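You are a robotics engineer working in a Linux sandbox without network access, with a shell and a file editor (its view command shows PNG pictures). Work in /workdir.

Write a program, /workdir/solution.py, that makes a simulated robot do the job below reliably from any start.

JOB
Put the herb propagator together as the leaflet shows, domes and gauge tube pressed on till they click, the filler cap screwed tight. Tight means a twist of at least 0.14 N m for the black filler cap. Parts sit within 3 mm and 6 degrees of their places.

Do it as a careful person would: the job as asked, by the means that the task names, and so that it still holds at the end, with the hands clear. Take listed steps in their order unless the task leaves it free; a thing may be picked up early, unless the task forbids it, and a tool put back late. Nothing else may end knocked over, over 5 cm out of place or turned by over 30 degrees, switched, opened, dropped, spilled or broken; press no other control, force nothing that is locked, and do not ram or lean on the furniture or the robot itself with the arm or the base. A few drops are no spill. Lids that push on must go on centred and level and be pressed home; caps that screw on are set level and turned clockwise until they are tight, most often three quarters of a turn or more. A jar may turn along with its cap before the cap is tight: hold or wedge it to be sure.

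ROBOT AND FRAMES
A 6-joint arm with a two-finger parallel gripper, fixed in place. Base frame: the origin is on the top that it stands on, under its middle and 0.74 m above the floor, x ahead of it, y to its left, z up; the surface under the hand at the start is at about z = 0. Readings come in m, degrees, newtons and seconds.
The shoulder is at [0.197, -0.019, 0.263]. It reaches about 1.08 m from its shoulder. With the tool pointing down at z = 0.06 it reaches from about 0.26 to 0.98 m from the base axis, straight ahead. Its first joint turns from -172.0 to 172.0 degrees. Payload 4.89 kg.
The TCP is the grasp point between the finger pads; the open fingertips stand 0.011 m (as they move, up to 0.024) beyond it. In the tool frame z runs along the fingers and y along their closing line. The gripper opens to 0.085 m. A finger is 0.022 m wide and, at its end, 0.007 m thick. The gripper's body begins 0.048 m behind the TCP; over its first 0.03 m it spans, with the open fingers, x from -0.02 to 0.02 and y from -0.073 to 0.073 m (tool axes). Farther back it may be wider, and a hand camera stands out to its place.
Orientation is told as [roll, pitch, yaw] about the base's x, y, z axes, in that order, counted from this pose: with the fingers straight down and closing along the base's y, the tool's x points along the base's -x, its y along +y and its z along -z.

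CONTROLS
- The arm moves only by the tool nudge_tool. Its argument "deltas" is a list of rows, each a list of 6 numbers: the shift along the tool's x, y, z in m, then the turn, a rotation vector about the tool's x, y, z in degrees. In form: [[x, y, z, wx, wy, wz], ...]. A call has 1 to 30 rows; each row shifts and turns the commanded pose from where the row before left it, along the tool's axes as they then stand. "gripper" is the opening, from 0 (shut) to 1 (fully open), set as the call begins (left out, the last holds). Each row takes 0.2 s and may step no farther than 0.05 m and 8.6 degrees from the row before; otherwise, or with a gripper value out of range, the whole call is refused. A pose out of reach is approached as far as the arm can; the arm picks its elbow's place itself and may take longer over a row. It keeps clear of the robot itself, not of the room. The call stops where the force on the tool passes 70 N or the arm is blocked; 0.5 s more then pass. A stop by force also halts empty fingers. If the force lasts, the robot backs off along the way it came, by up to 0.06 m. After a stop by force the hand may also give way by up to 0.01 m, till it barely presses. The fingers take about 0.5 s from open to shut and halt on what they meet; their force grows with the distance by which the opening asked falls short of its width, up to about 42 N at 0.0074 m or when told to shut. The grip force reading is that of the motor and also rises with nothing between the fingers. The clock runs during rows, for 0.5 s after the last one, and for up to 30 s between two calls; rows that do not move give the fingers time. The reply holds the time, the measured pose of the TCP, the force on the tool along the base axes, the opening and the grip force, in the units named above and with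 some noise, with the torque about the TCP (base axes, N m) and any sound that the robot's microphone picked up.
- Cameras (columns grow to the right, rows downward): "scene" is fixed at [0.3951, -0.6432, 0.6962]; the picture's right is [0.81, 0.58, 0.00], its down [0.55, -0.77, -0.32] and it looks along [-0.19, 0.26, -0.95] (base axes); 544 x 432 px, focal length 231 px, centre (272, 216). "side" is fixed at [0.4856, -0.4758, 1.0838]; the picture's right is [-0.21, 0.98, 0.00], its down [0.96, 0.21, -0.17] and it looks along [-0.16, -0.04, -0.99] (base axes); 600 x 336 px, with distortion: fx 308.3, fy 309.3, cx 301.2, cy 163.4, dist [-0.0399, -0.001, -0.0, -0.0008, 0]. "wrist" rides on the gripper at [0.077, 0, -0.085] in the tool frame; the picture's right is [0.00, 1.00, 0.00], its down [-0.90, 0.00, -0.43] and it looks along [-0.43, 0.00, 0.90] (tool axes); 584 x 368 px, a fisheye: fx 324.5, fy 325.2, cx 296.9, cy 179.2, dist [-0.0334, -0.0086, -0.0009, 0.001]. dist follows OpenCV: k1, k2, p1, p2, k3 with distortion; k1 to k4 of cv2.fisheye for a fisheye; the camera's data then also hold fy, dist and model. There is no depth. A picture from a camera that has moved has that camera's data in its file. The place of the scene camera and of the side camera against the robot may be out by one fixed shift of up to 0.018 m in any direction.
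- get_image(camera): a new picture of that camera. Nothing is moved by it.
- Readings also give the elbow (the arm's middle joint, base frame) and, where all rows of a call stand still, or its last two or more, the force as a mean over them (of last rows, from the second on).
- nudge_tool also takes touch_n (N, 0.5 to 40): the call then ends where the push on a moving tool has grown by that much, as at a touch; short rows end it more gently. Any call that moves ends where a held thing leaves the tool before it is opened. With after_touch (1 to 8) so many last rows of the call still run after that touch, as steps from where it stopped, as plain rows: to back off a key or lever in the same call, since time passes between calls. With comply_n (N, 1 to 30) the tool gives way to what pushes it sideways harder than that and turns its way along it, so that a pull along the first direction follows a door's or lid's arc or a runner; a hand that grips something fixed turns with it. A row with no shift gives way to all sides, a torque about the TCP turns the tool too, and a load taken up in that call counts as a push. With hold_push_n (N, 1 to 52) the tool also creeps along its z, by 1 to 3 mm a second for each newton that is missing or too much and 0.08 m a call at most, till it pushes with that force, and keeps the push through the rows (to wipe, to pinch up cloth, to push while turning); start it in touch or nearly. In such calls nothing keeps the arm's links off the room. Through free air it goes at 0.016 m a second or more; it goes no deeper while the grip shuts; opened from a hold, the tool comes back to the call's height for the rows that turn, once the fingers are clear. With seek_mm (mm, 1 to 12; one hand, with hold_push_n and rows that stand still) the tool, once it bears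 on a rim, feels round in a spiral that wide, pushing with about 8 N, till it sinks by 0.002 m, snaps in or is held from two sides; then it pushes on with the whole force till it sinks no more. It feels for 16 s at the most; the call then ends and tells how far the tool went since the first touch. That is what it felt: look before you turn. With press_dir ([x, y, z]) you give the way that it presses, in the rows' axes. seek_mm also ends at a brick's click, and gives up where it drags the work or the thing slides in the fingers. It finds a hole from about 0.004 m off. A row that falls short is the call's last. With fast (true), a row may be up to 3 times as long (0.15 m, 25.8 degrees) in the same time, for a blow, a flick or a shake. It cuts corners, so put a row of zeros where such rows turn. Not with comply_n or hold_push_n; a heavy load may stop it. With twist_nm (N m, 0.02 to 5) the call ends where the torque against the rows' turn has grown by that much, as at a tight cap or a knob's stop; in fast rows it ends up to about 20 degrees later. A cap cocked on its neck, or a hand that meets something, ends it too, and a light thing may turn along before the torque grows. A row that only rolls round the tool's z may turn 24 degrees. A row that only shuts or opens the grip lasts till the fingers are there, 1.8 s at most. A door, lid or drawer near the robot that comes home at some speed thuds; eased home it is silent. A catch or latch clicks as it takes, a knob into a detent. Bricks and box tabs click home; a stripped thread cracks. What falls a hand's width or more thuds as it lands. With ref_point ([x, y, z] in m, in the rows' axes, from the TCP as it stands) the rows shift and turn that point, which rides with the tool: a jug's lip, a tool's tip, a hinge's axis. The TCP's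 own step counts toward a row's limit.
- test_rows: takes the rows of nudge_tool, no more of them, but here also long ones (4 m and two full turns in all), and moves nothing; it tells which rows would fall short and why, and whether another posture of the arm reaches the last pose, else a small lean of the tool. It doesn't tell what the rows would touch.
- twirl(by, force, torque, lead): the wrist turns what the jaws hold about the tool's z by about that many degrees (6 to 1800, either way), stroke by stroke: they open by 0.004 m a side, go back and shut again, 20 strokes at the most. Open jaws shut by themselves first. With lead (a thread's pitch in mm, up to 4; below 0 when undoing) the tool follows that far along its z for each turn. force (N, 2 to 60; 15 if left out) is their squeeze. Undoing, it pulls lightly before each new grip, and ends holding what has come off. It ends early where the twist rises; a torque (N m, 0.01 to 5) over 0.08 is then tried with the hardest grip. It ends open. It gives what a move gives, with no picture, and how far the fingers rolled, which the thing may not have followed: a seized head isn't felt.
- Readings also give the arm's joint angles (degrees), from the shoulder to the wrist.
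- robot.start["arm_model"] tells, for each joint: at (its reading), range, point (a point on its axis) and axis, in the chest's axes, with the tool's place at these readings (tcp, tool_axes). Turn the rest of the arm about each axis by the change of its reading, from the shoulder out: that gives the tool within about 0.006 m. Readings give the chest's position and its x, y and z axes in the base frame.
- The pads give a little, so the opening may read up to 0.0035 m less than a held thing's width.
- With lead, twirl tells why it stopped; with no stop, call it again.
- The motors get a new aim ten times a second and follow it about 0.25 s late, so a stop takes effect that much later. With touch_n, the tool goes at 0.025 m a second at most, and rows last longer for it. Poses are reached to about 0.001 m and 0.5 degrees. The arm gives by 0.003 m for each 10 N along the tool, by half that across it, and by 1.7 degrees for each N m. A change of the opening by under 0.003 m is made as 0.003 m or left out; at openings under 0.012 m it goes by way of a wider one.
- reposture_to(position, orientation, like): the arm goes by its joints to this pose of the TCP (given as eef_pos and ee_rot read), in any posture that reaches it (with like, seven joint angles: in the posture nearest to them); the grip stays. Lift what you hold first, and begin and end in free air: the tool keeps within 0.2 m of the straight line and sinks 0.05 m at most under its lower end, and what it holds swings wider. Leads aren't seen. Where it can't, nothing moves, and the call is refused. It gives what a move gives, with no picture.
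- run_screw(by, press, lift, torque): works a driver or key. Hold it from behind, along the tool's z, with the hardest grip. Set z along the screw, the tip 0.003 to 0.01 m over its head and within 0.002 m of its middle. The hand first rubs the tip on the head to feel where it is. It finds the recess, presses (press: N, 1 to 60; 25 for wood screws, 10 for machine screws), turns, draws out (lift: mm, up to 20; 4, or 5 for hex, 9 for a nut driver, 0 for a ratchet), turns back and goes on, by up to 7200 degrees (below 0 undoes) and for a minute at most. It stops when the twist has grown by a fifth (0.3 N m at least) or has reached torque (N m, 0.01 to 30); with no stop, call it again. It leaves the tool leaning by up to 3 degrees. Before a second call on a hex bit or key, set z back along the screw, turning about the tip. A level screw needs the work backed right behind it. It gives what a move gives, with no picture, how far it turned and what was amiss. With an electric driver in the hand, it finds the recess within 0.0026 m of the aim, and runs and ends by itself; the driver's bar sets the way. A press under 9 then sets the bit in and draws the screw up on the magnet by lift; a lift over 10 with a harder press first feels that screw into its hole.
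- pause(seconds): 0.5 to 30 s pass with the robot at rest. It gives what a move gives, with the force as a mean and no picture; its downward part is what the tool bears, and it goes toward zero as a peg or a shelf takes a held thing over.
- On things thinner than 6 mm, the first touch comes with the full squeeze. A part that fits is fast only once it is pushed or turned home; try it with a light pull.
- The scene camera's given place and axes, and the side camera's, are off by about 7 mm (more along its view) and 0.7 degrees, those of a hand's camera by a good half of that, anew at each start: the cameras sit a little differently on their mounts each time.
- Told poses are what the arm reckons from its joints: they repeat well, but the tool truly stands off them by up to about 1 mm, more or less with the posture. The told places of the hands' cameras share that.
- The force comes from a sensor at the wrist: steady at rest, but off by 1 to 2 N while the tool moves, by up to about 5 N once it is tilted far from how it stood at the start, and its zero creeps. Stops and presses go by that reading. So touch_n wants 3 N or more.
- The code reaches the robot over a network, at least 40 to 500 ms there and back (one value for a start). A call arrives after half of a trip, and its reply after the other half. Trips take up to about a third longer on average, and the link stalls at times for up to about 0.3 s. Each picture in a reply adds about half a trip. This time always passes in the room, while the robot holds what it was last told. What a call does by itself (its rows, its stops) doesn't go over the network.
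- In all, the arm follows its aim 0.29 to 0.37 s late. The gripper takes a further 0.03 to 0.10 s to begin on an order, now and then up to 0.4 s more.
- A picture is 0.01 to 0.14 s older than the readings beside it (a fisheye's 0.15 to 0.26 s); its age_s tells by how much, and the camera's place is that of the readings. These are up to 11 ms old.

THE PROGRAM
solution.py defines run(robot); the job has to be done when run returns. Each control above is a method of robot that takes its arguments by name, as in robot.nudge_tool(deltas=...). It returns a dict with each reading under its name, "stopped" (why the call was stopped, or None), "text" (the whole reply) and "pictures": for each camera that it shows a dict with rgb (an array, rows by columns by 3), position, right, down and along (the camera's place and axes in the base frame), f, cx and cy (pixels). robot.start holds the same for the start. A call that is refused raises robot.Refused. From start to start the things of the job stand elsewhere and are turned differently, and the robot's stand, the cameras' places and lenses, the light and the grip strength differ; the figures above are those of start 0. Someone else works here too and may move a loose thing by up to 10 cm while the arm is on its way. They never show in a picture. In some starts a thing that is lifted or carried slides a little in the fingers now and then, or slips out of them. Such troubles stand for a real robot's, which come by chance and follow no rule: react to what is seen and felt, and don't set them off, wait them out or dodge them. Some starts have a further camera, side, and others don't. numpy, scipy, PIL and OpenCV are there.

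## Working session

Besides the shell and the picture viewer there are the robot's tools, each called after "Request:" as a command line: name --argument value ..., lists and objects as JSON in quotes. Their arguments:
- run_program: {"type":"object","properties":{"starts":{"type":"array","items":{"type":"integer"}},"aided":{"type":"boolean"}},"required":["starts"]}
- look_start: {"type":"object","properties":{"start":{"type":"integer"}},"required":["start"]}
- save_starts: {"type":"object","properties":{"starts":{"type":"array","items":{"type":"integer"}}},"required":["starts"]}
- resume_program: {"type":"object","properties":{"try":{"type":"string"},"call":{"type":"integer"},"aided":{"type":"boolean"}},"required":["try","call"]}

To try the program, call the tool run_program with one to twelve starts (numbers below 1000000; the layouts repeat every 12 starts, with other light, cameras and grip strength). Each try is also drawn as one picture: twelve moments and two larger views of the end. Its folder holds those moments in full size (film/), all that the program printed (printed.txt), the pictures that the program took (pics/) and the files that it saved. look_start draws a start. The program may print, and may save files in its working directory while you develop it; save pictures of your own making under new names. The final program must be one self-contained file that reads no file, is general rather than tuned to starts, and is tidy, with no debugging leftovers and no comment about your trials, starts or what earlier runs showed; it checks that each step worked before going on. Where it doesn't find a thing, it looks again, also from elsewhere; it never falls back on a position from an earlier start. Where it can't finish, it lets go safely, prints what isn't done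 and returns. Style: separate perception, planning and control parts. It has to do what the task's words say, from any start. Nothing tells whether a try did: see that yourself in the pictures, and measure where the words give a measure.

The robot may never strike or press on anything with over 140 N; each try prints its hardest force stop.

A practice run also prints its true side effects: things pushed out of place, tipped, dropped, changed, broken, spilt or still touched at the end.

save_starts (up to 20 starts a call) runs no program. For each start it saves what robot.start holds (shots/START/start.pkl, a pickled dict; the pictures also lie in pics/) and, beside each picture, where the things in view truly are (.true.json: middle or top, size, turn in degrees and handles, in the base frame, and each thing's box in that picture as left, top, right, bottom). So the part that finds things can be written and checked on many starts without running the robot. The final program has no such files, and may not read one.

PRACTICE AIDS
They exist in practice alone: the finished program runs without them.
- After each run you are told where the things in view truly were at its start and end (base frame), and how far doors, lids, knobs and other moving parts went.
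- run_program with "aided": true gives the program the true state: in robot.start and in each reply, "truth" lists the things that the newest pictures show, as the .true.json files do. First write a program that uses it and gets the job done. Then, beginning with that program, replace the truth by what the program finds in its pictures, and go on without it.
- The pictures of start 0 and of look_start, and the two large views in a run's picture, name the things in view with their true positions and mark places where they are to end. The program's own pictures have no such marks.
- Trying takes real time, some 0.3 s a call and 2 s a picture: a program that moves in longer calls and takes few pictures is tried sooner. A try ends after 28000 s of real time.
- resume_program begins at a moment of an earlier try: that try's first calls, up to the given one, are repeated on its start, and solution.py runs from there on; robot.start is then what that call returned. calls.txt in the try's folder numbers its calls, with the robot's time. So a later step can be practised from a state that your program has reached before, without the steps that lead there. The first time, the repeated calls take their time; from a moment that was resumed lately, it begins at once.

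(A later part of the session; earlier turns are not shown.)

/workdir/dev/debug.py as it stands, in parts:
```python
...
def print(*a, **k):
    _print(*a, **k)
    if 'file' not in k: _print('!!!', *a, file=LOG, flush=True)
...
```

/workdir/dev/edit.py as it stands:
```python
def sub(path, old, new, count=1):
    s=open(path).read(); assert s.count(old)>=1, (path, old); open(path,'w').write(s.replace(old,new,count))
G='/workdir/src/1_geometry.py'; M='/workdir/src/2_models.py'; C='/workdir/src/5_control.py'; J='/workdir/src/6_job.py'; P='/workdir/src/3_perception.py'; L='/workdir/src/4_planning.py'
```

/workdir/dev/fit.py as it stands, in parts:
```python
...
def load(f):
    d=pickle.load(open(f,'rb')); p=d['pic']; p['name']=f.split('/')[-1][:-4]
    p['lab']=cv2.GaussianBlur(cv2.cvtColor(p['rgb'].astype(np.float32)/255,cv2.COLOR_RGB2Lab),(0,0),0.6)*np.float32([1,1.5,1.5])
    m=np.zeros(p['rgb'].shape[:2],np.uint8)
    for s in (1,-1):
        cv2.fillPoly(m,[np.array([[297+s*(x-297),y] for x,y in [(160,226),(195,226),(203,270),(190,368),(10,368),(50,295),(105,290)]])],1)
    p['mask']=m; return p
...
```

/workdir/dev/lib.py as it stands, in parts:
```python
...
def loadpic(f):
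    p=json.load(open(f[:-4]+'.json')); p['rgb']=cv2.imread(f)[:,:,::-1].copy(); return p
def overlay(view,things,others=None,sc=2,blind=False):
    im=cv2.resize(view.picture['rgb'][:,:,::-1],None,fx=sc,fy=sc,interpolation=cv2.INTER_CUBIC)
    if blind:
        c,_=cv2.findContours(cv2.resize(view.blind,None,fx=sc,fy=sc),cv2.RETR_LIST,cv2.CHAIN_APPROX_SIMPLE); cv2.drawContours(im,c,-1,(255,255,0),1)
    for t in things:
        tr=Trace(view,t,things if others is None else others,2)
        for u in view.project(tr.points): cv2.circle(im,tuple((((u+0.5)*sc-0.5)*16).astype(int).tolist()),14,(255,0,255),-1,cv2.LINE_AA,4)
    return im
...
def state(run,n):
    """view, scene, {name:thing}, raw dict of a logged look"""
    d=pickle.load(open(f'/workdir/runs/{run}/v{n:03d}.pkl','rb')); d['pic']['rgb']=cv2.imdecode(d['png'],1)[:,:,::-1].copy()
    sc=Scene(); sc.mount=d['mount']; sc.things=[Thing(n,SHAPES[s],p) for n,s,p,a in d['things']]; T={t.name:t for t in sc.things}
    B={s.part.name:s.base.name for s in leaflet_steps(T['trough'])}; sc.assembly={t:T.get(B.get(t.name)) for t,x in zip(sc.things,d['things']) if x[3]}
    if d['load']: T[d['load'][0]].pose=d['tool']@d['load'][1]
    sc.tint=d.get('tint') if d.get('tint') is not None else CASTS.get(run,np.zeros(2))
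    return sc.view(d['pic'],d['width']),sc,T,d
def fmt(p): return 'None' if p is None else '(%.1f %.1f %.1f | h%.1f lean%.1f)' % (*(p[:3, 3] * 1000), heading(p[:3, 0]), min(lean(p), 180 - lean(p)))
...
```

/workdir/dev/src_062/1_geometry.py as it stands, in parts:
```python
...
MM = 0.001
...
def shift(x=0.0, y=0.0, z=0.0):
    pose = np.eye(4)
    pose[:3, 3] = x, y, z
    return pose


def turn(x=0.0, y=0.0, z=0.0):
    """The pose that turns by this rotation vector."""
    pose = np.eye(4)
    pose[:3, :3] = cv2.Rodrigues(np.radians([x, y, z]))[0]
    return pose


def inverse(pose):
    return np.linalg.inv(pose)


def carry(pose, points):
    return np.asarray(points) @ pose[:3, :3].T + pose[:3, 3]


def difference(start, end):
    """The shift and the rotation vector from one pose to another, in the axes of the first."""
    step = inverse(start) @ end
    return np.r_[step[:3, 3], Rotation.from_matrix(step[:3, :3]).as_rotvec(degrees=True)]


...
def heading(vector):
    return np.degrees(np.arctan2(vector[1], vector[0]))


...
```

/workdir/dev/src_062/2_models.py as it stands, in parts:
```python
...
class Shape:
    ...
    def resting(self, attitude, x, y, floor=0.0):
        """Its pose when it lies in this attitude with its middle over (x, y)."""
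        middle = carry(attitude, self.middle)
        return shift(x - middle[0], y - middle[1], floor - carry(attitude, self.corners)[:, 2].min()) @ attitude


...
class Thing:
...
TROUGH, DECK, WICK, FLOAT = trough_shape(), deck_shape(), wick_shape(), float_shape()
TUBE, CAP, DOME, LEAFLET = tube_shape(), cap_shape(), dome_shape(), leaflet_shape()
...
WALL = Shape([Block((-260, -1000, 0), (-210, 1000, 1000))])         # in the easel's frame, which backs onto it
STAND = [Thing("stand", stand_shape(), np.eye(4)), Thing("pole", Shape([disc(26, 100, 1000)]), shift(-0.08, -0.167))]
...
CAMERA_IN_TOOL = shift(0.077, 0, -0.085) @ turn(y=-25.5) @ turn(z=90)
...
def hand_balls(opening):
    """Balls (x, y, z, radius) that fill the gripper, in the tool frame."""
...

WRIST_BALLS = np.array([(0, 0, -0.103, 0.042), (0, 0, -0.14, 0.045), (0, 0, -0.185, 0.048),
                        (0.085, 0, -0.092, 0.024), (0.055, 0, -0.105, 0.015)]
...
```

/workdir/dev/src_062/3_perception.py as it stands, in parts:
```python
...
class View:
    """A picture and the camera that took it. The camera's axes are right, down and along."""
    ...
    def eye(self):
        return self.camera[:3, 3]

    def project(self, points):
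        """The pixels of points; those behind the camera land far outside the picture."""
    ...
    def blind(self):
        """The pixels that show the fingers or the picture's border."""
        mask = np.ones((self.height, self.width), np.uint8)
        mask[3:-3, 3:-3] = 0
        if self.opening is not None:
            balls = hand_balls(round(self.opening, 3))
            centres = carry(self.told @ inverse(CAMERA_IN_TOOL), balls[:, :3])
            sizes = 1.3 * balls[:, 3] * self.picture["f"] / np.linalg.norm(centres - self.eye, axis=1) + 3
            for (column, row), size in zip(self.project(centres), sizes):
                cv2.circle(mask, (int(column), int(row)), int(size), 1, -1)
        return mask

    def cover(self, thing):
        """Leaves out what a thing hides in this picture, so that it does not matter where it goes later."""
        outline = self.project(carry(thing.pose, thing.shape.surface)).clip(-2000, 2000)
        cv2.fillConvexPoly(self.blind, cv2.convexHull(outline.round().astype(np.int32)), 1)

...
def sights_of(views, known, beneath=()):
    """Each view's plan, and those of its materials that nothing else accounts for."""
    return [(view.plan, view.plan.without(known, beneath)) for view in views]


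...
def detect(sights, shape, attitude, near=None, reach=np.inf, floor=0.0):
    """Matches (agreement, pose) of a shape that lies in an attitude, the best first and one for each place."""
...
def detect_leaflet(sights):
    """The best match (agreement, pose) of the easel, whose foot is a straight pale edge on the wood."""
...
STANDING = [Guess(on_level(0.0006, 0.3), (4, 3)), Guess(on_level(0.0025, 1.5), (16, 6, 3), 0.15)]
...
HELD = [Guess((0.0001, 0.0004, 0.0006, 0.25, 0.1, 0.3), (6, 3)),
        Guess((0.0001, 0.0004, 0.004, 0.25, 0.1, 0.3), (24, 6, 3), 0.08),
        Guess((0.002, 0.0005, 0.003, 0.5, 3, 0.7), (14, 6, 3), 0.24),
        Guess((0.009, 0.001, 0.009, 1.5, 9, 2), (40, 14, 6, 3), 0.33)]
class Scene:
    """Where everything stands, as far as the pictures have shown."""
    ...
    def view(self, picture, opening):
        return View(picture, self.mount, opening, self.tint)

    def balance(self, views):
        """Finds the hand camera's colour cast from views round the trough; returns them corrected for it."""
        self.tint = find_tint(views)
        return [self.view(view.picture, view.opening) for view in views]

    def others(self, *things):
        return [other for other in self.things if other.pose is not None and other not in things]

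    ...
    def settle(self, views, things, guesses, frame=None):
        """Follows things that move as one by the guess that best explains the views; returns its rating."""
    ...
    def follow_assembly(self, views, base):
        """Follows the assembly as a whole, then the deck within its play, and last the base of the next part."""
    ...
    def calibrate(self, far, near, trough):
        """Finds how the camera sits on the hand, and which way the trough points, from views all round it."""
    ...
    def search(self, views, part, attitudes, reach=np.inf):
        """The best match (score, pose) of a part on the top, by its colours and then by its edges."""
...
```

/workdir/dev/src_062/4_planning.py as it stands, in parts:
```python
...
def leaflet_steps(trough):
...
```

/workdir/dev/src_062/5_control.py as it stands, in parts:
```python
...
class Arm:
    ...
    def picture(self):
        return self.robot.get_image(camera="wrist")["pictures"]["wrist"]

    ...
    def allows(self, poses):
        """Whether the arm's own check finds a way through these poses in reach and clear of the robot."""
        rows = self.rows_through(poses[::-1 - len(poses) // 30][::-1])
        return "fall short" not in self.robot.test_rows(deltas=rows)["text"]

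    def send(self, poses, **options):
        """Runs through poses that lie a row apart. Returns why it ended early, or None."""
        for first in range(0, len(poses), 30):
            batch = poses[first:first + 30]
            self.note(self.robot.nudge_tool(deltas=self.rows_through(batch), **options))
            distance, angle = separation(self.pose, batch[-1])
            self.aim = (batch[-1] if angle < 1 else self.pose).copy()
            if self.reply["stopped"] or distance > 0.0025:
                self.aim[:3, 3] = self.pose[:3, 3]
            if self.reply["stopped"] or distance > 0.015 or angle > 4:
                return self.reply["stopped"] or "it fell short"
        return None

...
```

View /tmp/m199.png

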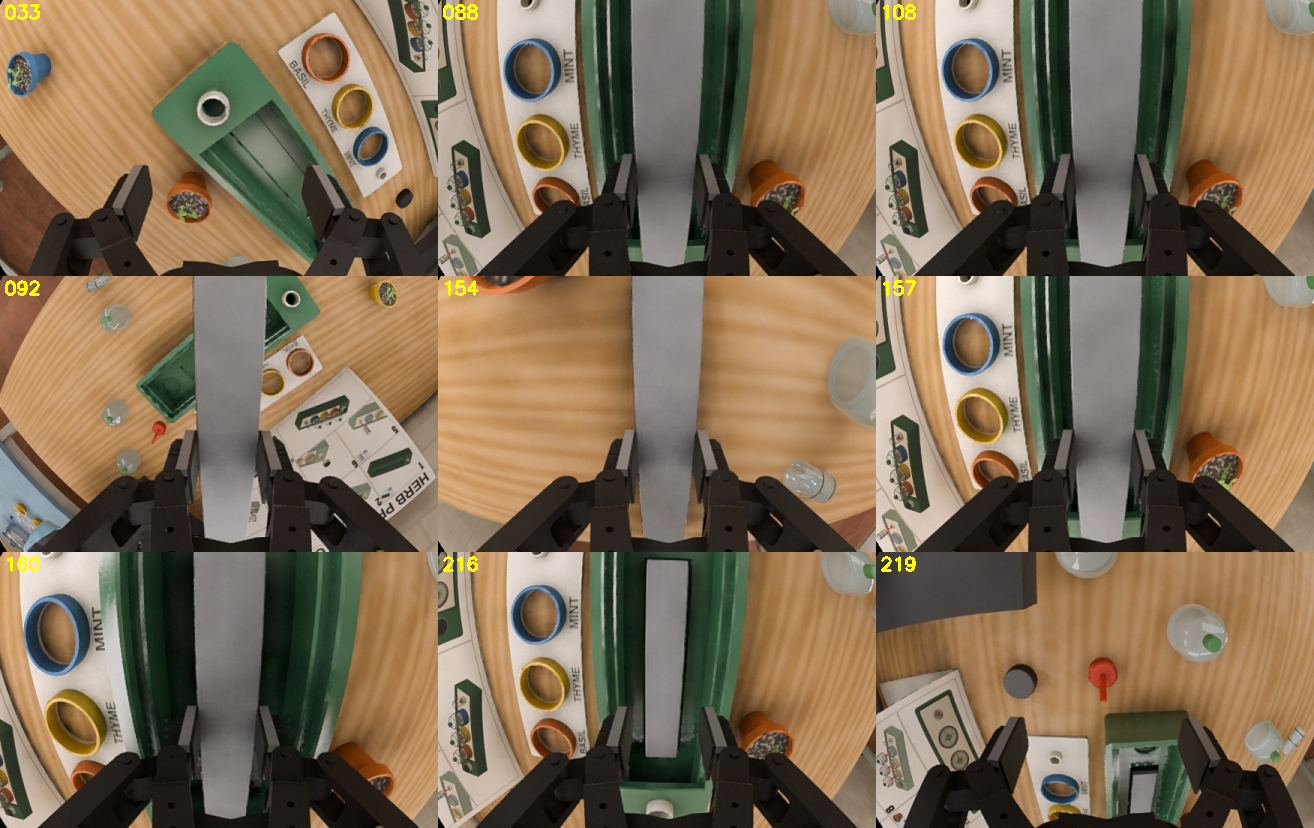

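```bash
cd /workdir; cat dev/lib.py; cat dev/ov.py; cat runs/064_start199/pics/088_wrist.json
```

```text
import glob,pickle,json,os,time,sys
for _f in sorted(glob.glob('/workdir/src/[1-6]_*.py')): exec(compile(open(_f).read(),_f,'exec'))
np.set_printoptions(precision=4,suppress=True,linewidth=160)
PAL=np.array([[150,190,220],[255,255,255],[30,30,30],[0,150,0],[255,60,0],[0,255,255],[0,110,255],[0,0,220],[90,90,90]],np.uint8)
def loadpic(f):
    p=json.load(open(f[:-4]+'.json')); p['rgb']=cv2.imread(f)[:,:,::-1].copy(); return p
def overlay(view,things,others=None,sc=2,blind=False):
    im=cv2.resize(view.picture['rgb'][:,:,::-1],None,fx=sc,fy=sc,interpolation=cv2.INTER_CUBIC)
    if blind:
        c,_=cv2.findContours(cv2.resize(view.blind,None,fx=sc,fy=sc),cv2.RETR_LIST,cv2.CHAIN_APPROX_SIMPLE); cv2.drawContours(im,c,-1,(255,255,0),1)
    for t in things:
        tr=Trace(view,t,things if others is None else others,2)
        for u in view.project(tr.points): cv2.circle(im,tuple((((u+0.5)*sc-0.5)*16).astype(int).tolist()),14,(255,0,255),-1,cv2.LINE_AA,4)
    return im
KINDS={'green herb trough':TROUGH,'cream pot deck':DECK,'felt wick bar':WICK,'red float':FLOAT,'clear gauge tube':TUBE,'black filler cap':CAP,'clear dome':DOME,'orange basil pot':POTS[ORANGE],'yellow thyme pot':POTS[YELLOW],'blue mint pot':POTS[BLUE]}
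def truth(s):
    T={(t['name'],tuple(np.round(t['centre'],2))):t for k in range(s%12,40,12) for f in glob.glob(f'/workdir/shots/{k}/pics/*.true.json') for t in json.load(open(f))['things']}
    out=[]
    for t in T.values():
        if not any(o['name']==t['name'] and np.linalg.norm(np.subtract(o['centre'],t['centre']))<0.02 for o in out): out.append(t)
    return out
LEAF={0:(-.065,-.505,92),1:(.52,-.563,-180),2:(-.211,.619,91),3:(-.064,-.47,90),4:(.515,-.437,175),6:(.52,-.564,-180),7:(-.048,-.51,96),8:(-.082,-.678,132),9:(-.064,-.52,90),10:(-.025,-.465,89),11:(-.06,-.471,92)}
def LV(f,mount=np.eye(4)):
    d=pickle.load(open(f,'rb')); return View(d['pic'],mount,d['width'])
def miss(thing,s):
    if thing.pose is None: return None
    if thing.shape is LEAFLET:
        if s%12 not in LEAF: return 0
        return 1000*np.linalg.norm(carry(thing.pose,(-.094,0,0))[:2]-LEAF[s%12][:2])
    return 1000*min(np.linalg.norm(thing.middle[:2]-t['centre'][:2]) for t in truth(s) if KINDS.get(t['name']) is thing.shape)
SHAPES={'trough':TROUGH,'deck':DECK,'wick':WICK,'float':FLOAT,'tube':TUBE,'cap':CAP,'dome':DOME,'orange':POTS[ORANGE],'yellow':POTS[YELLOW],'blue':POTS[BLUE],'leaflet':LEAFLET,'stand':STAND[0].shape,'pole':STAND[1].shape,'wall':WALL}
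CASTS=pickle.load(open('/workdir/dev/casts.pkl','rb')) if os.path.exists('/workdir/dev/casts.pkl') else {}
def state(run,n):
    """view, scene, {name:thing}, raw dict of a logged look"""
    d=pickle.load(open(f'/workdir/runs/{run}/v{n:03d}.pkl','rb')); d['pic']['rgb']=cv2.imdecode(d['png'],1)[:,:,::-1].copy()
    sc=Scene(); sc.mount=d['mount']; sc.things=[Thing(n,SHAPES[s],p) for n,s,p,a in d['things']]; T={t.name:t for t in sc.things}
    B={s.part.name:s.base.name for s in leaflet_steps(T['trough'])}; sc.assembly={t:T.get(B.get(t.name)) for t,x in zip(sc.things,d['things']) if x[3]}
    if d['load']: T[d['load'][0]].pose=d['tool']@d['load'][1]
    sc.tint=d.get('tint') if d.get('tint') is not None else CASTS.get(run,np.zeros(2))
    return sc.view(d['pic'],d['width']),sc,T,d
def fmt(p): return 'None' if p is None else '(%.1f %.1f %.1f | h%.1f lean%.1f)' % (*(p[:3, 3] * 1000), heading(p[:3, 0]), min(lean(p), 180 - lean(p)))
def layout(l):
    P=pickle.load(open(f'/workdir/dev/lay{l}.pkl','rb')); sc=Scene(); tr=Thing('trough',TROUGH,P['trough']); steps=leaflet_steps(tr)
    sc.things+=[tr,Thing('leaflet',LEAFLET,P['leaflet']),Thing('wall',WALL,P['leaflet'])]+[s.part for s in steps]
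    for s in steps: s.part.pose=P[s.part.name]
    return sc,steps
# ov.py run n[:name,...] ... -> dev/a.png montage with overlays
import sys; exec(open('/workdir/dev/lib.py').read())
run=sys.argv[1]; ims=[]
for a in sys.argv[2:]:
    n,_,names=a.partition(':'); v,sc,T,d=state(run,int(n))
    th=[t for t in sc.others() if names and any(k in t.name for k in names.split(','))]
    im=overlay(v,th,sc.others(),sc=2 if len(sys.argv)<5 else 1)
    cv2.putText(im,n,(5,20),0,0.7,(0,0,255),2); ims.append(im)
per=1 if len(ims)<3 else 2
while len(ims)%per: ims.append(0*ims[0])
cv2.imwrite('/workdir/dev/a.png',np.vstack([np.hstack(ims[i:i+per]) for i in range(0,len(ims),per)]))
{"position": [0.2565, -0.445, 0.1922], "right": [0.9997, 0.0228, -0.0034], "down": [0.022, -0.9024, 0.4302], "along": [0.0068, -0.4302, -0.9028], "f": 324.5, "cx": 296.9, "cy": 179.2, "fy": 325.2, "dist": [-0.0334, -0.0086, -0.0009, 0.001], "model": "fisheye", "age_s": 0.189}
```

```bash
cd /workdir; cat > dev/re199.py <<'EOF'
exec(open('/workdir/dev/lib.py').read())
R='/workdir/runs/064_start199/pics/'
def V(n,op=0.085): return sc.view(loadpic(R+f'{n:03d}_wrist.png'),op)
sc=Scene(); tr=Thing('trough',TROUGH); steps=leaflet_steps(tr); leaf=Thing('leaflet',LEAFLET); wall=Thing('wall',WALL)
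sc.things+=[tr,*(s.part for s in steps),leaf,wall]
far=[V(n) for n in (5,9,13,17)]
tr.pose=detect(sights_of(far,STAND),TROUGH,np.eye(4))[0][1]
far=sc.balance(far)
a,p=detect_leaflet(sights_of(far,sc.others())); leaf.pose=wall.pose=p
print('cal',sc.calibrate(far,[V(n) for n in (21,25,29,33)],tr),fmt(tr.pose),difference(np.eye(4),sc.mount)*[1e3,1e3,1e3,1,1,1])
sc.assembly[tr]=None
for part in sorted((s.part for s in steps),key=lambda p:-p.shape.radius):
    s,p=sc.search(far,part,[np.eye(4)]+(part.shape.rests if part.shape is TUBE else []))
    if s>.55: part.pose=p
    print(part.name,'%.2f'%s,fmt(p))
pickle.dump(([(t.name,t.pose) for t in sc.things],sc.mount,sc.tint),open('/tmp/s199.pkl','wb'))
EOF
python3 dev/re199.py
```

```text
cal 0.9923830250272034 (258.5 -522.8 0.0 | h91.2 lean0.0) [-2.6914  3.6738 -8.9367 -0.1161  0.0631 -0.3785]
pot deck 0.67 (139.0 -519.4 0.0 | h90.0 lean0.0)
wick bar 0.91 (52.8 -845.9 0.0 | h118.7 lean0.0)
dome of the orange pot 0.96 (435.4 -392.1 0.0 | h-0.0 lean0.0)
dome of the yellow pot 0.94 (291.3 -245.8 0.0 | h-0.0 lean0.0)
dome of the blue pot 0.84 (183.9 -169.4 0.0 | h-0.0 lean0.0)
orange pot 0.70 (367.2 -584.1 0.0 | h-0.0 lean0.0)
yellow pot 0.75 (167.6 -859.6 0.0 | h0.0 lean0.0)
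blue pot 0.75 (417.6 -850.6 0.0 | h-0.0 lean0.0)
float 0.86 (198.6 -294.5 0.0 | h0.0 lean0.0)
gauge tube 0.89 (512.3 -429.0 12.3 | h63.0 lean90.0)
filler cap 0.88 (108.1 -305.2 0.0 | h-0.0 lean0.0)
```

```bash
cd /workdir; cat > dev/re199b.py <<'EOF'
exec(open('/workdir/dev/lib.py').read())
R='/workdir/runs/064_start199/pics/'
poses,mount,tint=pickle.load(open('/tmp/s199.pkl','rb'))
sc=Scene(); tr=Thing('trough',TROUGH); steps=leaflet_steps(tr); leaf=Thing('leaflet',LEAFLET); wall=Thing('wall',WALL)
sc.things+=[tr,*(s.part for s in steps),leaf,wall]; sc.mount,sc.tint=mount,tint; sc.assembly[tr]=None
for t,(n,p) in zip(sc.things,poses): t.pose=p
def V(n,op=0.085): return sc.view(loadpic(R+f'{n:03d}_wrist.png'),op)
def tool(v): return v.told@inverse(CAMERA_IN_TOOL)
wick=steps[0].part
_fit=Scene.fit
def fit(self,*a):
    r=_fit(self,*a); print('     fit %.2f'%r,fmt(a[1][0].pose)); return r
Scene.fit=fit
for n in (61,64,68,71,79,81,85,88,92,108,133,148,150,154,157,160,216): print(n,fmt(tool(V(n))))
v=V(71); wick.pose=WICK.resting(np.eye(4),*tool(V(85))[:2,3]); s,wick.pose=sc.search([v],wick,[np.eye(4)],.13); print('wick',s,fmt(wick.pose))
for n,op in ((79,.052),(81,.052),(85,.032)):
    v=V(n,op); print(n,sc.settle([v],[wick],STANDING),fmt(wick.pose))
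in_tool=inverse(tool(v))@wick.pose
v=V(88,.032); T=tool(v); wick.pose=T@in_tool; print('before',fmt(wick.pose))
bf=shift(*T[:3,3])@turn(z=heading(T[:3,1])-90); print(sc.settle([v],[wick],HELD,bf),fmt(wick.pose)); v.cover(wick)
im0=overlay(v,[wick,tr],sc.others(),sc=2,blind=True)
print('trough',fmt(tr.pose)); print(sc.follow_assembly([v],tr),fmt(tr.pose))
cv2.imwrite('/workdir/dev/a.png',im0)
EOF
python3 dev/re199b.py
```

```text
61 (418.8 -666.6 124.0 | h149.9 lean0.1)
64 (418.5 -665.8 123.8 | h149.9 lean0.1)
68 (443.4 -659.4 124.3 | h59.9 lean0.3)
71 (443.1 -691.0 124.5 | h-60.0 lean0.2)
79 (434.2 -674.6 67.2 | h179.9 lean0.5)
81 (434.3 -674.4 32.0 | h179.9 lean0.4)
85 (434.3 -674.3 32.2 | h179.9 lean0.4)
88 (258.0 -522.0 107.2 | h91.3 lean0.2)
92 (257.3 -521.8 369.9 | h-37.9 lean0.1)
108 (257.5 -522.1 107.8 | h91.4 lean0.2)
133 (466.3 -524.2 124.6 | h-179.8 lean0.1)
148 (483.3 -524.4 67.9 | h-180.0 lean0.1)
150 (482.4 -524.5 33.1 | h-179.9 lean0.1)
154 (482.9 -525.1 34.8 | h-179.9 lean0.0)
157 (257.3 -523.9 110.5 | h90.9 lean0.2)
160 (258.7 -525.1 51.2 | h91.4 lean0.2)
216 (260.9 -521.4 121.0 | h94.0 lean0.7)
wick 0.7836327455178698 (434.2 -675.8 0.0 | h-0.2 lean0.0)
     fit 0.95 (434.7 -675.6 0.0 | h-0.1 lean0.0)
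79 0.95 (434.7 -675.6 0.0 | h-0.1 lean0.0)
     fit 0.34 (434.7 -675.5 0.0 | h-0.1 lean0.0)
     fit 0.34 (434.7 -675.5 0.0 | h-0.1 lean0.0)
81 0.3371854495772171 (434.7 -675.6 0.0 | h-0.1 lean0.0)
     fit 0.32 (434.7 -674.2 0.0 | h-0.1 lean0.0)
     fit 0.32 (434.7 -674.1 0.0 | h-0.1 lean0.0)
85 0.32352232765244854 (434.7 -675.6 0.0 | h-0.1 lean0.0)
before (256.4 -522.4 75.0 | h-88.7 lean0.6)
     fit 0.32 (257.8 -522.3 74.8 | h-88.7 lean0.5)
     fit 0.32 (257.8 -522.3 74.8 | h-88.7 lean0.5)
     fit 0.79 (257.8 -520.1 74.2 | h-88.7 lean0.7)
     fit 0.78 (257.9 -516.2 74.6 | h-88.7 lean0.2)
0.5453838208327162 (257.8 -520.1 74.2 | h-88.7 lean0.7)
trough (258.5 -522.8 0.0 | h91.2 lean0.0)
     fit 0.29 (258.9 -522.8 0.0 | h91.2 lean0.0)
     fit 0.29 (258.9 -522.7 0.0 | h91.2 lean0.0)
0.29199460142854683 (258.5 -522.8 0.0 | h91.2 lean0.0)
```

View /workdir/dev/a.png

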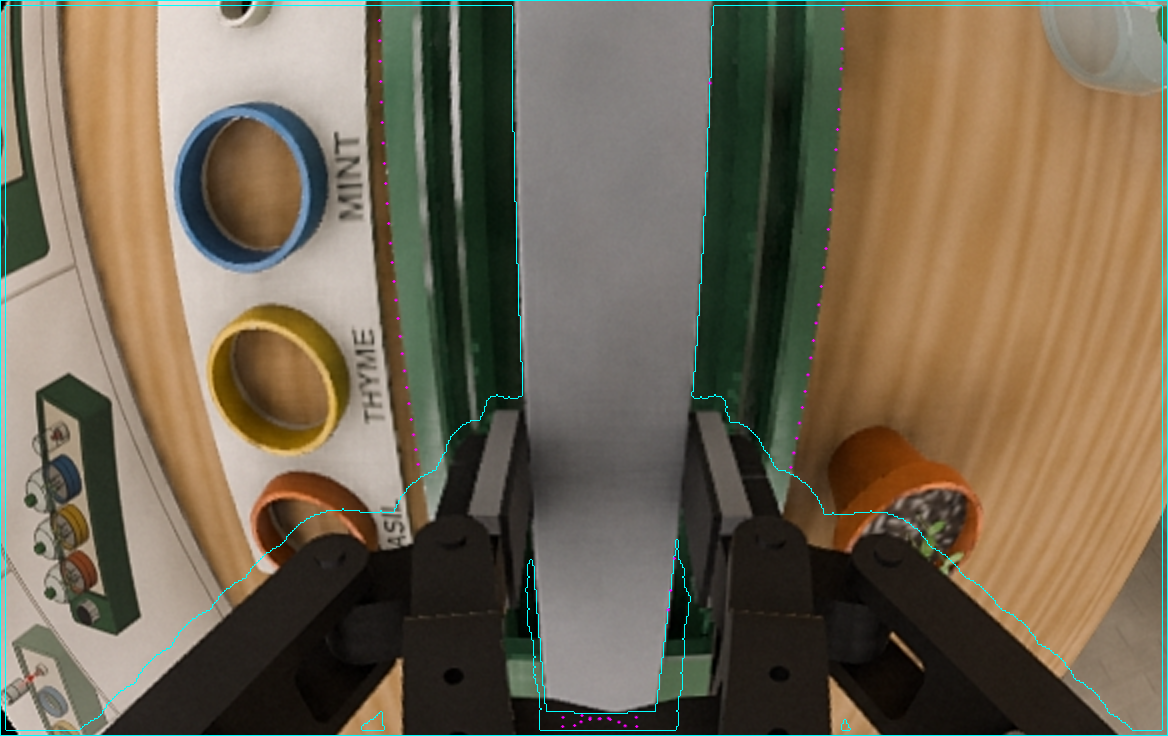

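```bash
cd /workdir
grep -h "calibrate" runs/0[56]*/log.txt /dev/null | wc -l; for f in runs/0[456]*/log.txt; do l=$(grep -m1 "calibrate" $f); [ -n "$l" ] && echo "$(dirname $f | cut -d/ -f2) $l"; done | python3 -c "
import sys,re,numpy as np
rows=[]
for l in sys.stdin:
    m=re.search(r'\[([^\]]*)\]',l); v=np.array(m.group(1).split(),float)
    rows.append((round(-0.43*v[1]+0.9*v[2],1),round(-0.9*v[1]-0.43*v[2],1),round(v[0],1),l.split()[0]))
rows.sort(); print(len(rows)); print(rows[:10]); print(rows[-6:]); print(np.std([r[:3] for r in rows],0))
"
python3 - <<'EOF'
import cv2, numpy as np
t=[]
for n in ('033','079','081','085','160','216','219'):
    im=cv2.imread(f'/workdir/runs/064_start199/pics/{n}_wrist.png')[300:368,150:450]; im=(255*(im/255.)**0.6).astype(np.uint8)
    im=cv2.resize(im,None,fx=2,fy=2,interpolation=cv2.INTER_CUBIC); cv2.putText(im,n,(4,18),0,.6,(0,255,255),2); t.append(im)
t.append(0*t[0])
cv2.imwrite('/tmp/m199.png',np.vstack([np.hstack(t[i:i+2]) for i in (0,2,4,6)]))
EOF
```

```text
66
96
[(np.float64(-9.3), np.float64(7.8), np.float64(-0.6), '062_start167'), (np.float64(-8.7), np.float64(4.5), np.float64(-6.0), '062_start174'), (np.float64(-7.8), np.float64(-1.2), np.float64(2.6), '062_start172'), (np.float64(-7.8), np.float64(3.0), np.float64(-1.8), '047_start22'), (np.float64(-7.3), np.float64(2.5), np.float64(1.1), '058_start164'), (np.float64(-6.9), np.float64(3.0), np.float64(0.3), '054_start132'), (np.float64(-6.8), np.float64(2.3), np.float64(2.8), '054_start136'), (np.float64(-6.4), np.float64(0.5), np.float64(1.1), '054_start135'), (np.float64(-5.4), np.float64(-0.4), np.float64(-0.1), '047_start20'), (np.float64(-5.4), np.float64(1.2), np.float64(0.9), '054_start139')]
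[(np.float64(7.1), np.float64(-3.1), np.float64(-0.2), '062_start178'), (np.float64(7.6), np.float64(-5.9), np.float64(-3.1), '058_start159'), (np.float64(8.3), np.float64(-3.7), np.float64(-0.8), '052_start110'), (np.float64(10.6), np.float64(-6.3), np.float64(0.8), '048_start98'), (np.float64(12.5), np.float64(-9.6), np.float64(-3.4), '052_start118'), (np.float64(13.2), np.float64(-5.7), np.float64(-5.1), '062_start171')]
[4.50961502 3.23192473 2.82865557]
```

View /tmp/m199.png

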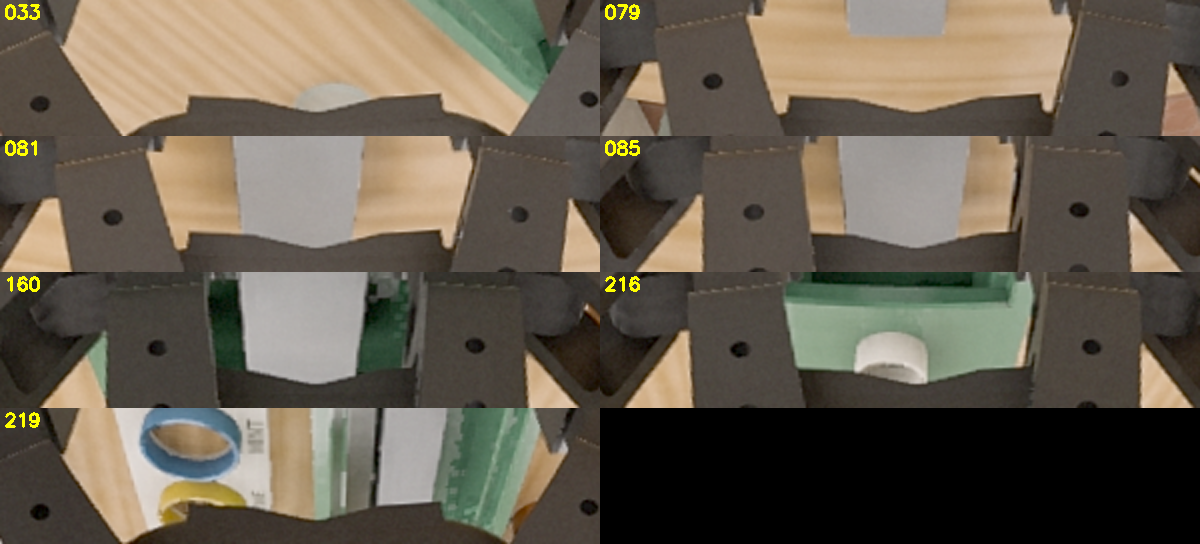

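```bash
cd /workdir; cat > dev/palm.py <<'EOF'
exec(open('/workdir/dev/lib.py').read())
runs=['062_start167','062_start174','062_start172','047_start22','058_start164','054_start132','054_start136','054_start135','054_start139','062_start171']
views=[state(r,9)[0] for r in runs]
poses,mount,tint=pickle.load(open('/tmp/s199.pkl','rb'))
views.append(View(loadpic('/workdir/runs/064_start199/pics/033_wrist.png'),mount,.085,tint)); runs.append('064_start199')
t=[]
for r,v in zip(runs,views):
    im=v.picture['rgb'][:,:,::-1]; im=(255*(im/255.)**0.6).astype(np.uint8)
    im=cv2.resize(im,None,fx=2,fy=2,interpolation=cv2.INTER_CUBIC)
    c,_=cv2.findContours(cv2.resize(v.blind,None,fx=2,fy=2),cv2.RETR_LIST,cv2.CHAIN_APPROX_SIMPLE); cv2.drawContours(im,c,-1,(255,255,0),1)
    im=im[600:736,300:900].copy(); cv2.putText(im,r[4:],(4,18),0,.6,(0,255,255),2); t.append(im)
    print(r,v.picture['rgb'].shape,v.picture['f'],(inverse(v.told@inverse(CAMERA_IN_TOOL))@v.camera)[:3,3]*1000)
t.append(0*t[0])
cv2.imwrite('/tmp/m199.png',np.vstack([np.hstack(t[i:i+2]) for i in range(0,12,2)]))
EOF
python3 dev/palm.py
```

```text
062_start167 (368, 584, 3) 324.5 [ 84.786   -0.6373 -94.3298]
062_start174 (368, 584, 3) 324.5 [ 81.459   -5.955  -93.7164]
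062_start172 (368, 584, 3) 324.5 [ 75.8299   2.5895 -92.8232]
047_start22 (368, 584, 3) 324.5 [ 80.0415  -1.8355 -92.8111]
058_start164 (368, 584, 3) 324.5 [ 79.4589   1.0837 -92.3702]
054_start132 (368, 584, 3) 324.5 [ 80.0179   0.2747 -91.8763]
054_start136 (368, 584, 3) 324.5 [ 79.3063   2.8261 -91.8362]
054_start135 (368, 584, 3) 324.5 [ 77.5172   1.0723 -91.4225]
054_start139 (368, 584, 3) 324.5 [ 78.1727   0.8682 -90.443 ]
062_start171 (368, 584, 3) 324.5 [ 71.3251  -5.1109 -71.7192]
064_start199 (368, 584, 3) 324.5 [ 77.5314  -2.6914 -94.6478]
```

View /tmp/m199.png

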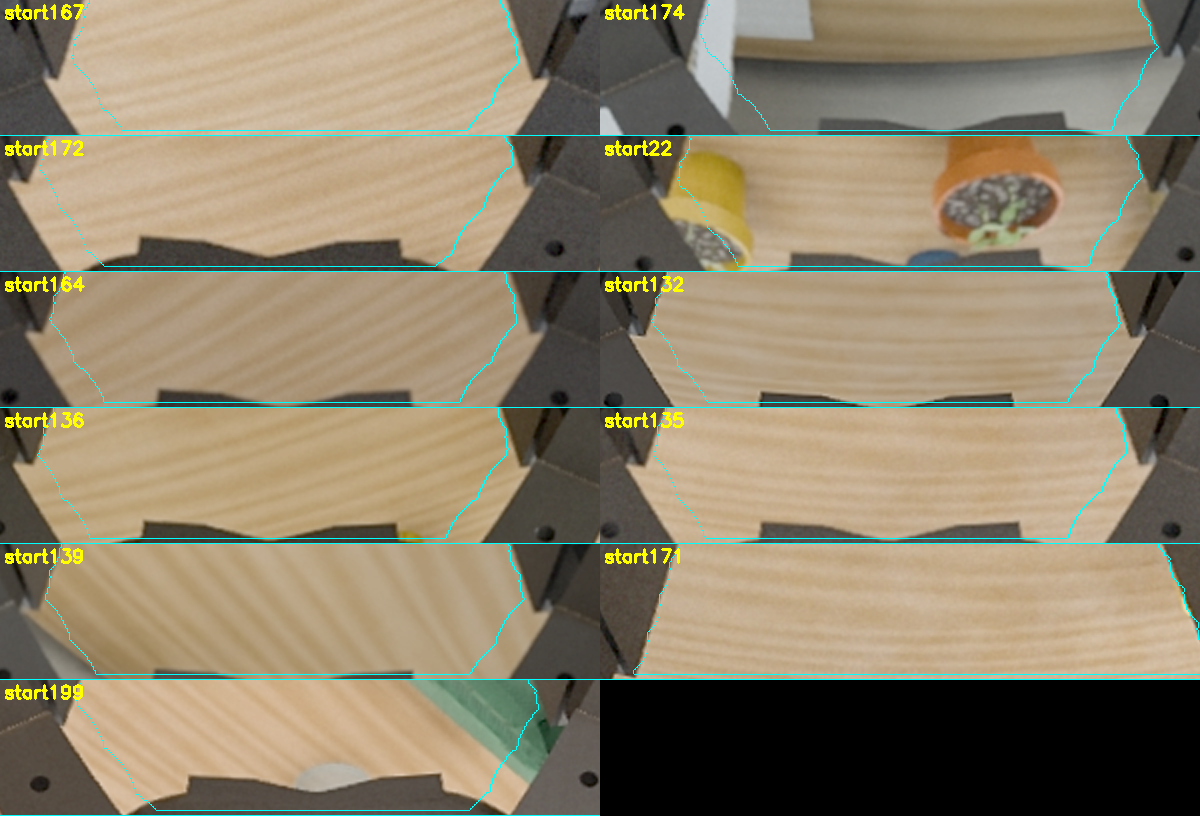

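```bash
cd /workdir; cat > dev/palm2.py <<'EOF'
exec(open('/workdir/dev/lib.py').read())
from scipy.optimize import least_squares
obs={'062_start174':((260,360),(382,356)),'062_start172':((220,350.5),(349.5,352)),'047_start22':((245.5,358.5),(369.5,357)),'058_start164':((229,359),(355,359)),'199':((245,348),(370.5,347))}
poses,mount,tint=pickle.load(open('/tmp/s199.pkl','rb'))
V={r:state(r,9)[0] if r!='199' else View(loadpic('/workdir/runs/064_start199/pics/033_wrist.png'),mount,.085,tint) for r in obs}
def res(p):
    return np.concatenate([(v.project(carry(v.told@inverse(CAMERA_IN_TOOL),np.array([[p[0],-p[1],p[2]],[p[0],p[1],p[2]]])*MM))-obs[r]).ravel() for r,v in V.items()])
s=least_squares(res,[20,12,-58]); print(s.x,s.fun)
EOF
python3 dev/palm2.py
```

```text
[ 11.1042  15.1506 -49.9012] [ 0.1171  0.0569 -0.3831  0.3062 -0.3312 -1.2173 -0.3016 -1.2585 -0.0151  0.5378  0.5073 -0.7303 -0.9077  0.69   -1.0924  1.0588 -1.4558  0.2122 -1.3729
  0.4406]
```

```bash
cd /workdir; PYTHONPATH=dev python3 - <<'EOF'
from edit import *
sub(M,'''WRIST_BALLS = np.array(''','''PALM_BALLS = np.array([(0.008, y, -0.053, 0.004) for y in np.linspace(-0.024, 0.024, 13)])
WRIST_BALLS = np.array(''')
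sub(P,'''"""The pixels that show the fingers or the picture's border."""''','''"""The pixels that show the gripper or the picture's border."""''')
sub(P,'''            balls = hand_balls(round(self.opening, 3))
''','''            balls = np.vstack([hand_balls(round(self.opening, 3)), PALM_BALLS])
''')
EOF
python3 dev/palm.py >/dev/null; cat >> dev/re199b.py <<'EOF'
print('third attempt')
v=V(143); wick.pose=WICK.resting(np.eye(4),*tool(V(154))[:2,3]); s,wick.pose=sc.search([v],wick,[np.eye(4)],.13); print('wick',s,fmt(wick.pose))
for n,op in ((148,.052),(150,.052),(154,.032)):
    v=V(n,op); print(n,sc.settle([v],[wick],STANDING),fmt(wick.pose))
in_tool=inverse(tool(v))@wick.pose
for n in (157,160):
    v=V(n,.032); T=tool(v); wick.pose=T@in_tool; print(n,'before',fmt(wick.pose))
    bf=shift(*T[:3,3])@turn(z=heading(T[:3,1])-90); print(sc.settle([v],[wick],HELD,bf),fmt(wick.pose)); v.cover(wick); in_tool=inverse(T)@wick.pose
    print(sc.follow_assembly([v],tr),fmt(tr.pose))
EOF
python3 dev/re199b.py | tail -n +18
```

```text
wick 0.7836327455178698 (434.2 -675.8 0.0 | h-0.2 lean0.0)
     fit 0.95 (434.7 -675.6 0.0 | h-0.1 lean0.0)
79 0.95 (434.7 -675.6 0.0 | h-0.1 lean0.0)
     fit 0.96 (434.7 -675.5 0.0 | h-0.1 lean0.0)
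81 0.9555555555555556 (434.7 -675.5 0.0 | h-0.1 lean0.0)
     fit 0.94 (434.7 -674.2 0.0 | h-0.1 lean0.0)
85 0.9428571428571428 (434.7 -674.2 0.0 | h-0.1 lean0.0)
before (257.8 -522.3 75.0 | h-88.7 lean0.6)
     fit 0.94 (257.8 -522.3 74.8 | h-88.7 lean0.6)
0.9428571428571428 (257.8 -522.3 74.8 | h-88.7 lean0.6)
trough (258.5 -522.8 0.0 | h91.2 lean0.0)
     fit 0.93 (258.9 -522.8 0.0 | h91.2 lean0.0)
0.9272727272727272 (258.9 -522.8 0.0 | h91.2 lean0.0)
third attempt
wick 0.8904018117014801 (483.9 -524.6 0.0 | h0.2 lean0.0)
     fit 0.95 (484.0 -524.6 0.0 | h0.2 lean0.0)
148 0.95 (484.0 -524.6 0.0 | h0.2 lean0.0)
     fit 0.95 (484.0 -524.4 0.0 | h0.1 lean0.0)
150 0.9545454545454546 (484.0 -524.4 0.0 | h0.1 lean0.0)
     fit 0.93 (484.0 -525.0 0.0 | h0.1 lean0.0)
154 0.9295774647887324 (484.0 -525.0 0.0 | h0.1 lean0.0)
157 before (257.4 -525.0 75.7 | h-89.0 lean0.2)
     fit 0.94 (257.3 -525.0 75.5 | h-89.0 lean0.2)
0.9428571428571428 (257.3 -525.0 75.5 | h-89.0 lean0.2)
     fit 0.93 (258.7 -522.8 0.0 | h91.2 lean0.0)
0.9259259259259259 (258.7 -522.8 0.0 | h91.2 lean0.0)
160 before (258.8 -526.2 16.2 | h-88.6 lean0.2)
     fit 0.94 (258.8 -526.2 15.8 | h-88.6 lean0.2)
0.9420289855072463 (258.8 -526.2 15.8 | h-88.6 lean0.2)
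     fit 0.93 (258.8 -522.8 0.0 | h91.2 lean0.0)
0.9272727272727272 (258.8 -522.8 0.0 | h91.2 lean0.0)
```

View /tmp/m199.png

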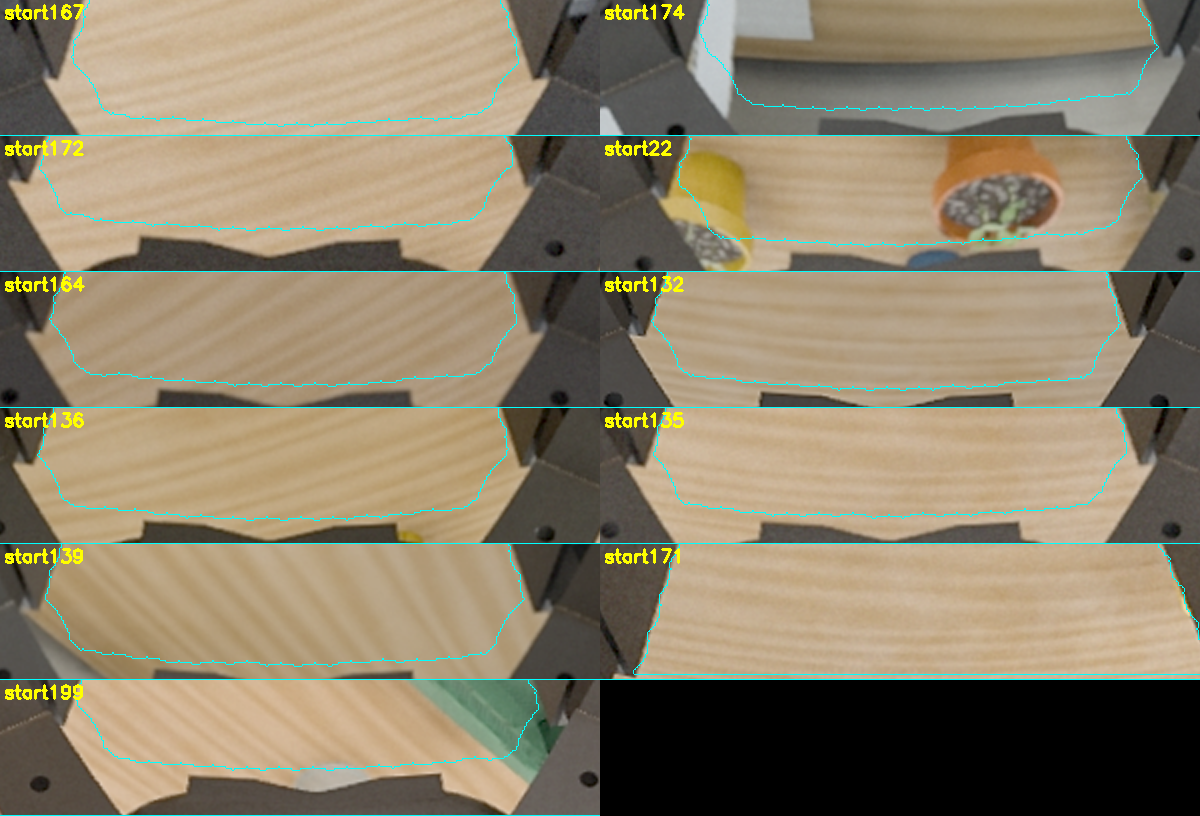

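```bash
cd /workdir; sed -n 24,120p runs/063_start184/calls.txt | tr '\n' ';' | sed 's/nudge_tool/n/g; s/get_image/IMG/g; s/test_rows/t/g'; echo; cat > dev/poses.py <<'EOF'
exec(open('/workdir/dev/lib.py').read())
run,a,b=sys.argv[1],int(sys.argv[2]),int(sys.argv[3])
for f in sorted(glob.glob(f'/workdir/runs/{run}/pics/*_wrist.png')):
    n=int(os.path.basename(f)[:3])
    if a<=n<=b: print(n,fmt(View(loadpic(f),tint=np.zeros(2)).told@inverse(CAMERA_IN_TOOL)))
EOF
python3 dev/poses.py 063_start184 1 175
```

```text
24 39.9 s n;25 40.0 s IMG;26 60.5 s t;27 63.9 s n;28 64.0 s IMG;29 65.5 s t;30 68.4 s n;31 71.3 s n;32 71.5 s IMG;33 74.1 s n;34 74.2 s IMG;35 75.7 s n;36 77.2 s n;37 78.8 s n;38 78.9 s IMG;39 79.2 s t;40 83.6 s n;41 83.7 s IMG;42 85.3 s n;43 86.7 s n;44 88.0 s n;45 89.3 s n;46 92.9 s n;47 93.1 s IMG;48 94.6 s n;49 96.0 s n;50 97.3 s n;51 98.6 s n;52 101.8 s n;53 103.1 s n;54 104.4 s n;55 105.7 s n;56 107.1 s n;57 108.4 s n;58 111.5 s n;59 112.9 s n;60 114.2 s n;61 115.5 s n;62 116.9 s n;63 118.2 s n;64 121.8 s n;65 123.1 s n;66 124.5 s n;67 125.8 s n;68 127.1 s n;69 128.4 s n;70 130.8 s n;71 132.2 s n;72 133.5 s n;73 135.1 s n;74 136.4 s n;75 137.8 s n;76 141.1 s n;77 142.4 s n;78 143.7 s n;79 145.1 s n;80 146.4 s n;81 147.7 s n;82 150.0 s n;83 151.3 s n;84 152.6 s n;85 156.2 s n;86 157.5 s n;87 158.8 s n;88 161.9 s n;89 169.2 s n;90 170.7 s n;91 172.3 s n;92 172.5 s IMG;93 172.9 s t;94 174.2 s n;95 174.3 s IMG;96 174.9 s t;97 178.4 s n;98 178.5 s IMG;99 183.1 s n;100 183.3 s t;101 184.8 s n;102 184.9 s IMG;103 186.7 s t;104 190.2 s n;105 193.2 s n;106 193.3 s IMG;107 196.0 s n;108 196.2 s IMG;109 197.7 s n;110 199.2 s n;111 199.3 s IMG;112 199.7 s t;113 202.2 s n;114 202.4 s IMG;115 203.9 s n;116 205.3 s n;117 206.6 s n;118 207.9 s n;119 211.5 s n;120 211.7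 s IMG;
5 (554.0 -139.4 370.2 | h-75.9 lean0.3)
9 (554.3 -139.5 370.2 | h-165.7 lean0.2)
12 (554.3 -139.4 369.7 | h104.3 lean0.2)
16 (553.9 -139.7 370.1 | h14.4 lean0.2)
20 (454.3 -142.5 170.4 | h6.6 lean0.1)
23 (673.5 -135.8 170.5 | h110.1 lean0.4)
27 (454.6 -143.3 170.5 | h-173.4 lean0.2)
30 (673.8 -135.8 170.2 | h-69.7 lean0.2)
34 (838.4 -358.9 124.5 | h-149.9 lean0.2)
39 (858.4 -350.2 67.7 | h143.1 lean0.2)
42 (858.5 -350.3 32.6 | h143.2 lean0.1)
46 (857.5 -348.0 32.5 | h143.1 lean0.2)
50 (550.5 -137.5 109.1 | h-178.9 lean0.3)
58 (555.9 -136.8 47.6 | h-179.0 lean0.3)
113 (555.9 -135.3 120.6 | h-177.2 lean0.6)
116 (532.1 -136.2 130.2 | h-179.8 lean0.2)
120 (547.2 -118.3 130.3 | h90.2 lean0.3)
124 (553.7 -119.7 130.1 | h90.3 lean0.3)
129 (553.9 -138.5 76.7 | h-178.9 lean0.1)
131 (558.2 -136.4 41.6 | h-178.4 lean0.1)
134 (558.1 -136.2 42.4 | h-178.1 lean0.1)
138 (551.2 -136.7 111.7 | h-178.9 lean0.1)
144 (550.7 -135.5 49.8 | h-178.9 lean0.1)
154 (550.2 -135.7 121.0 | h-178.4 lean0.4)
157 (302.4 -143.0 126.5 | h149.8 lean20.6)
161 (286.4 -136.4 108.3 | h135.0 lean10.1)
164 (281.9 -132.0 73.6 | h135.0 lean10.1)
167 (281.9 -132.0 73.6 | h135.0 lean10.1)
170 (415.8 -138.6 149.2 | h-178.9 lean10.1)
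```

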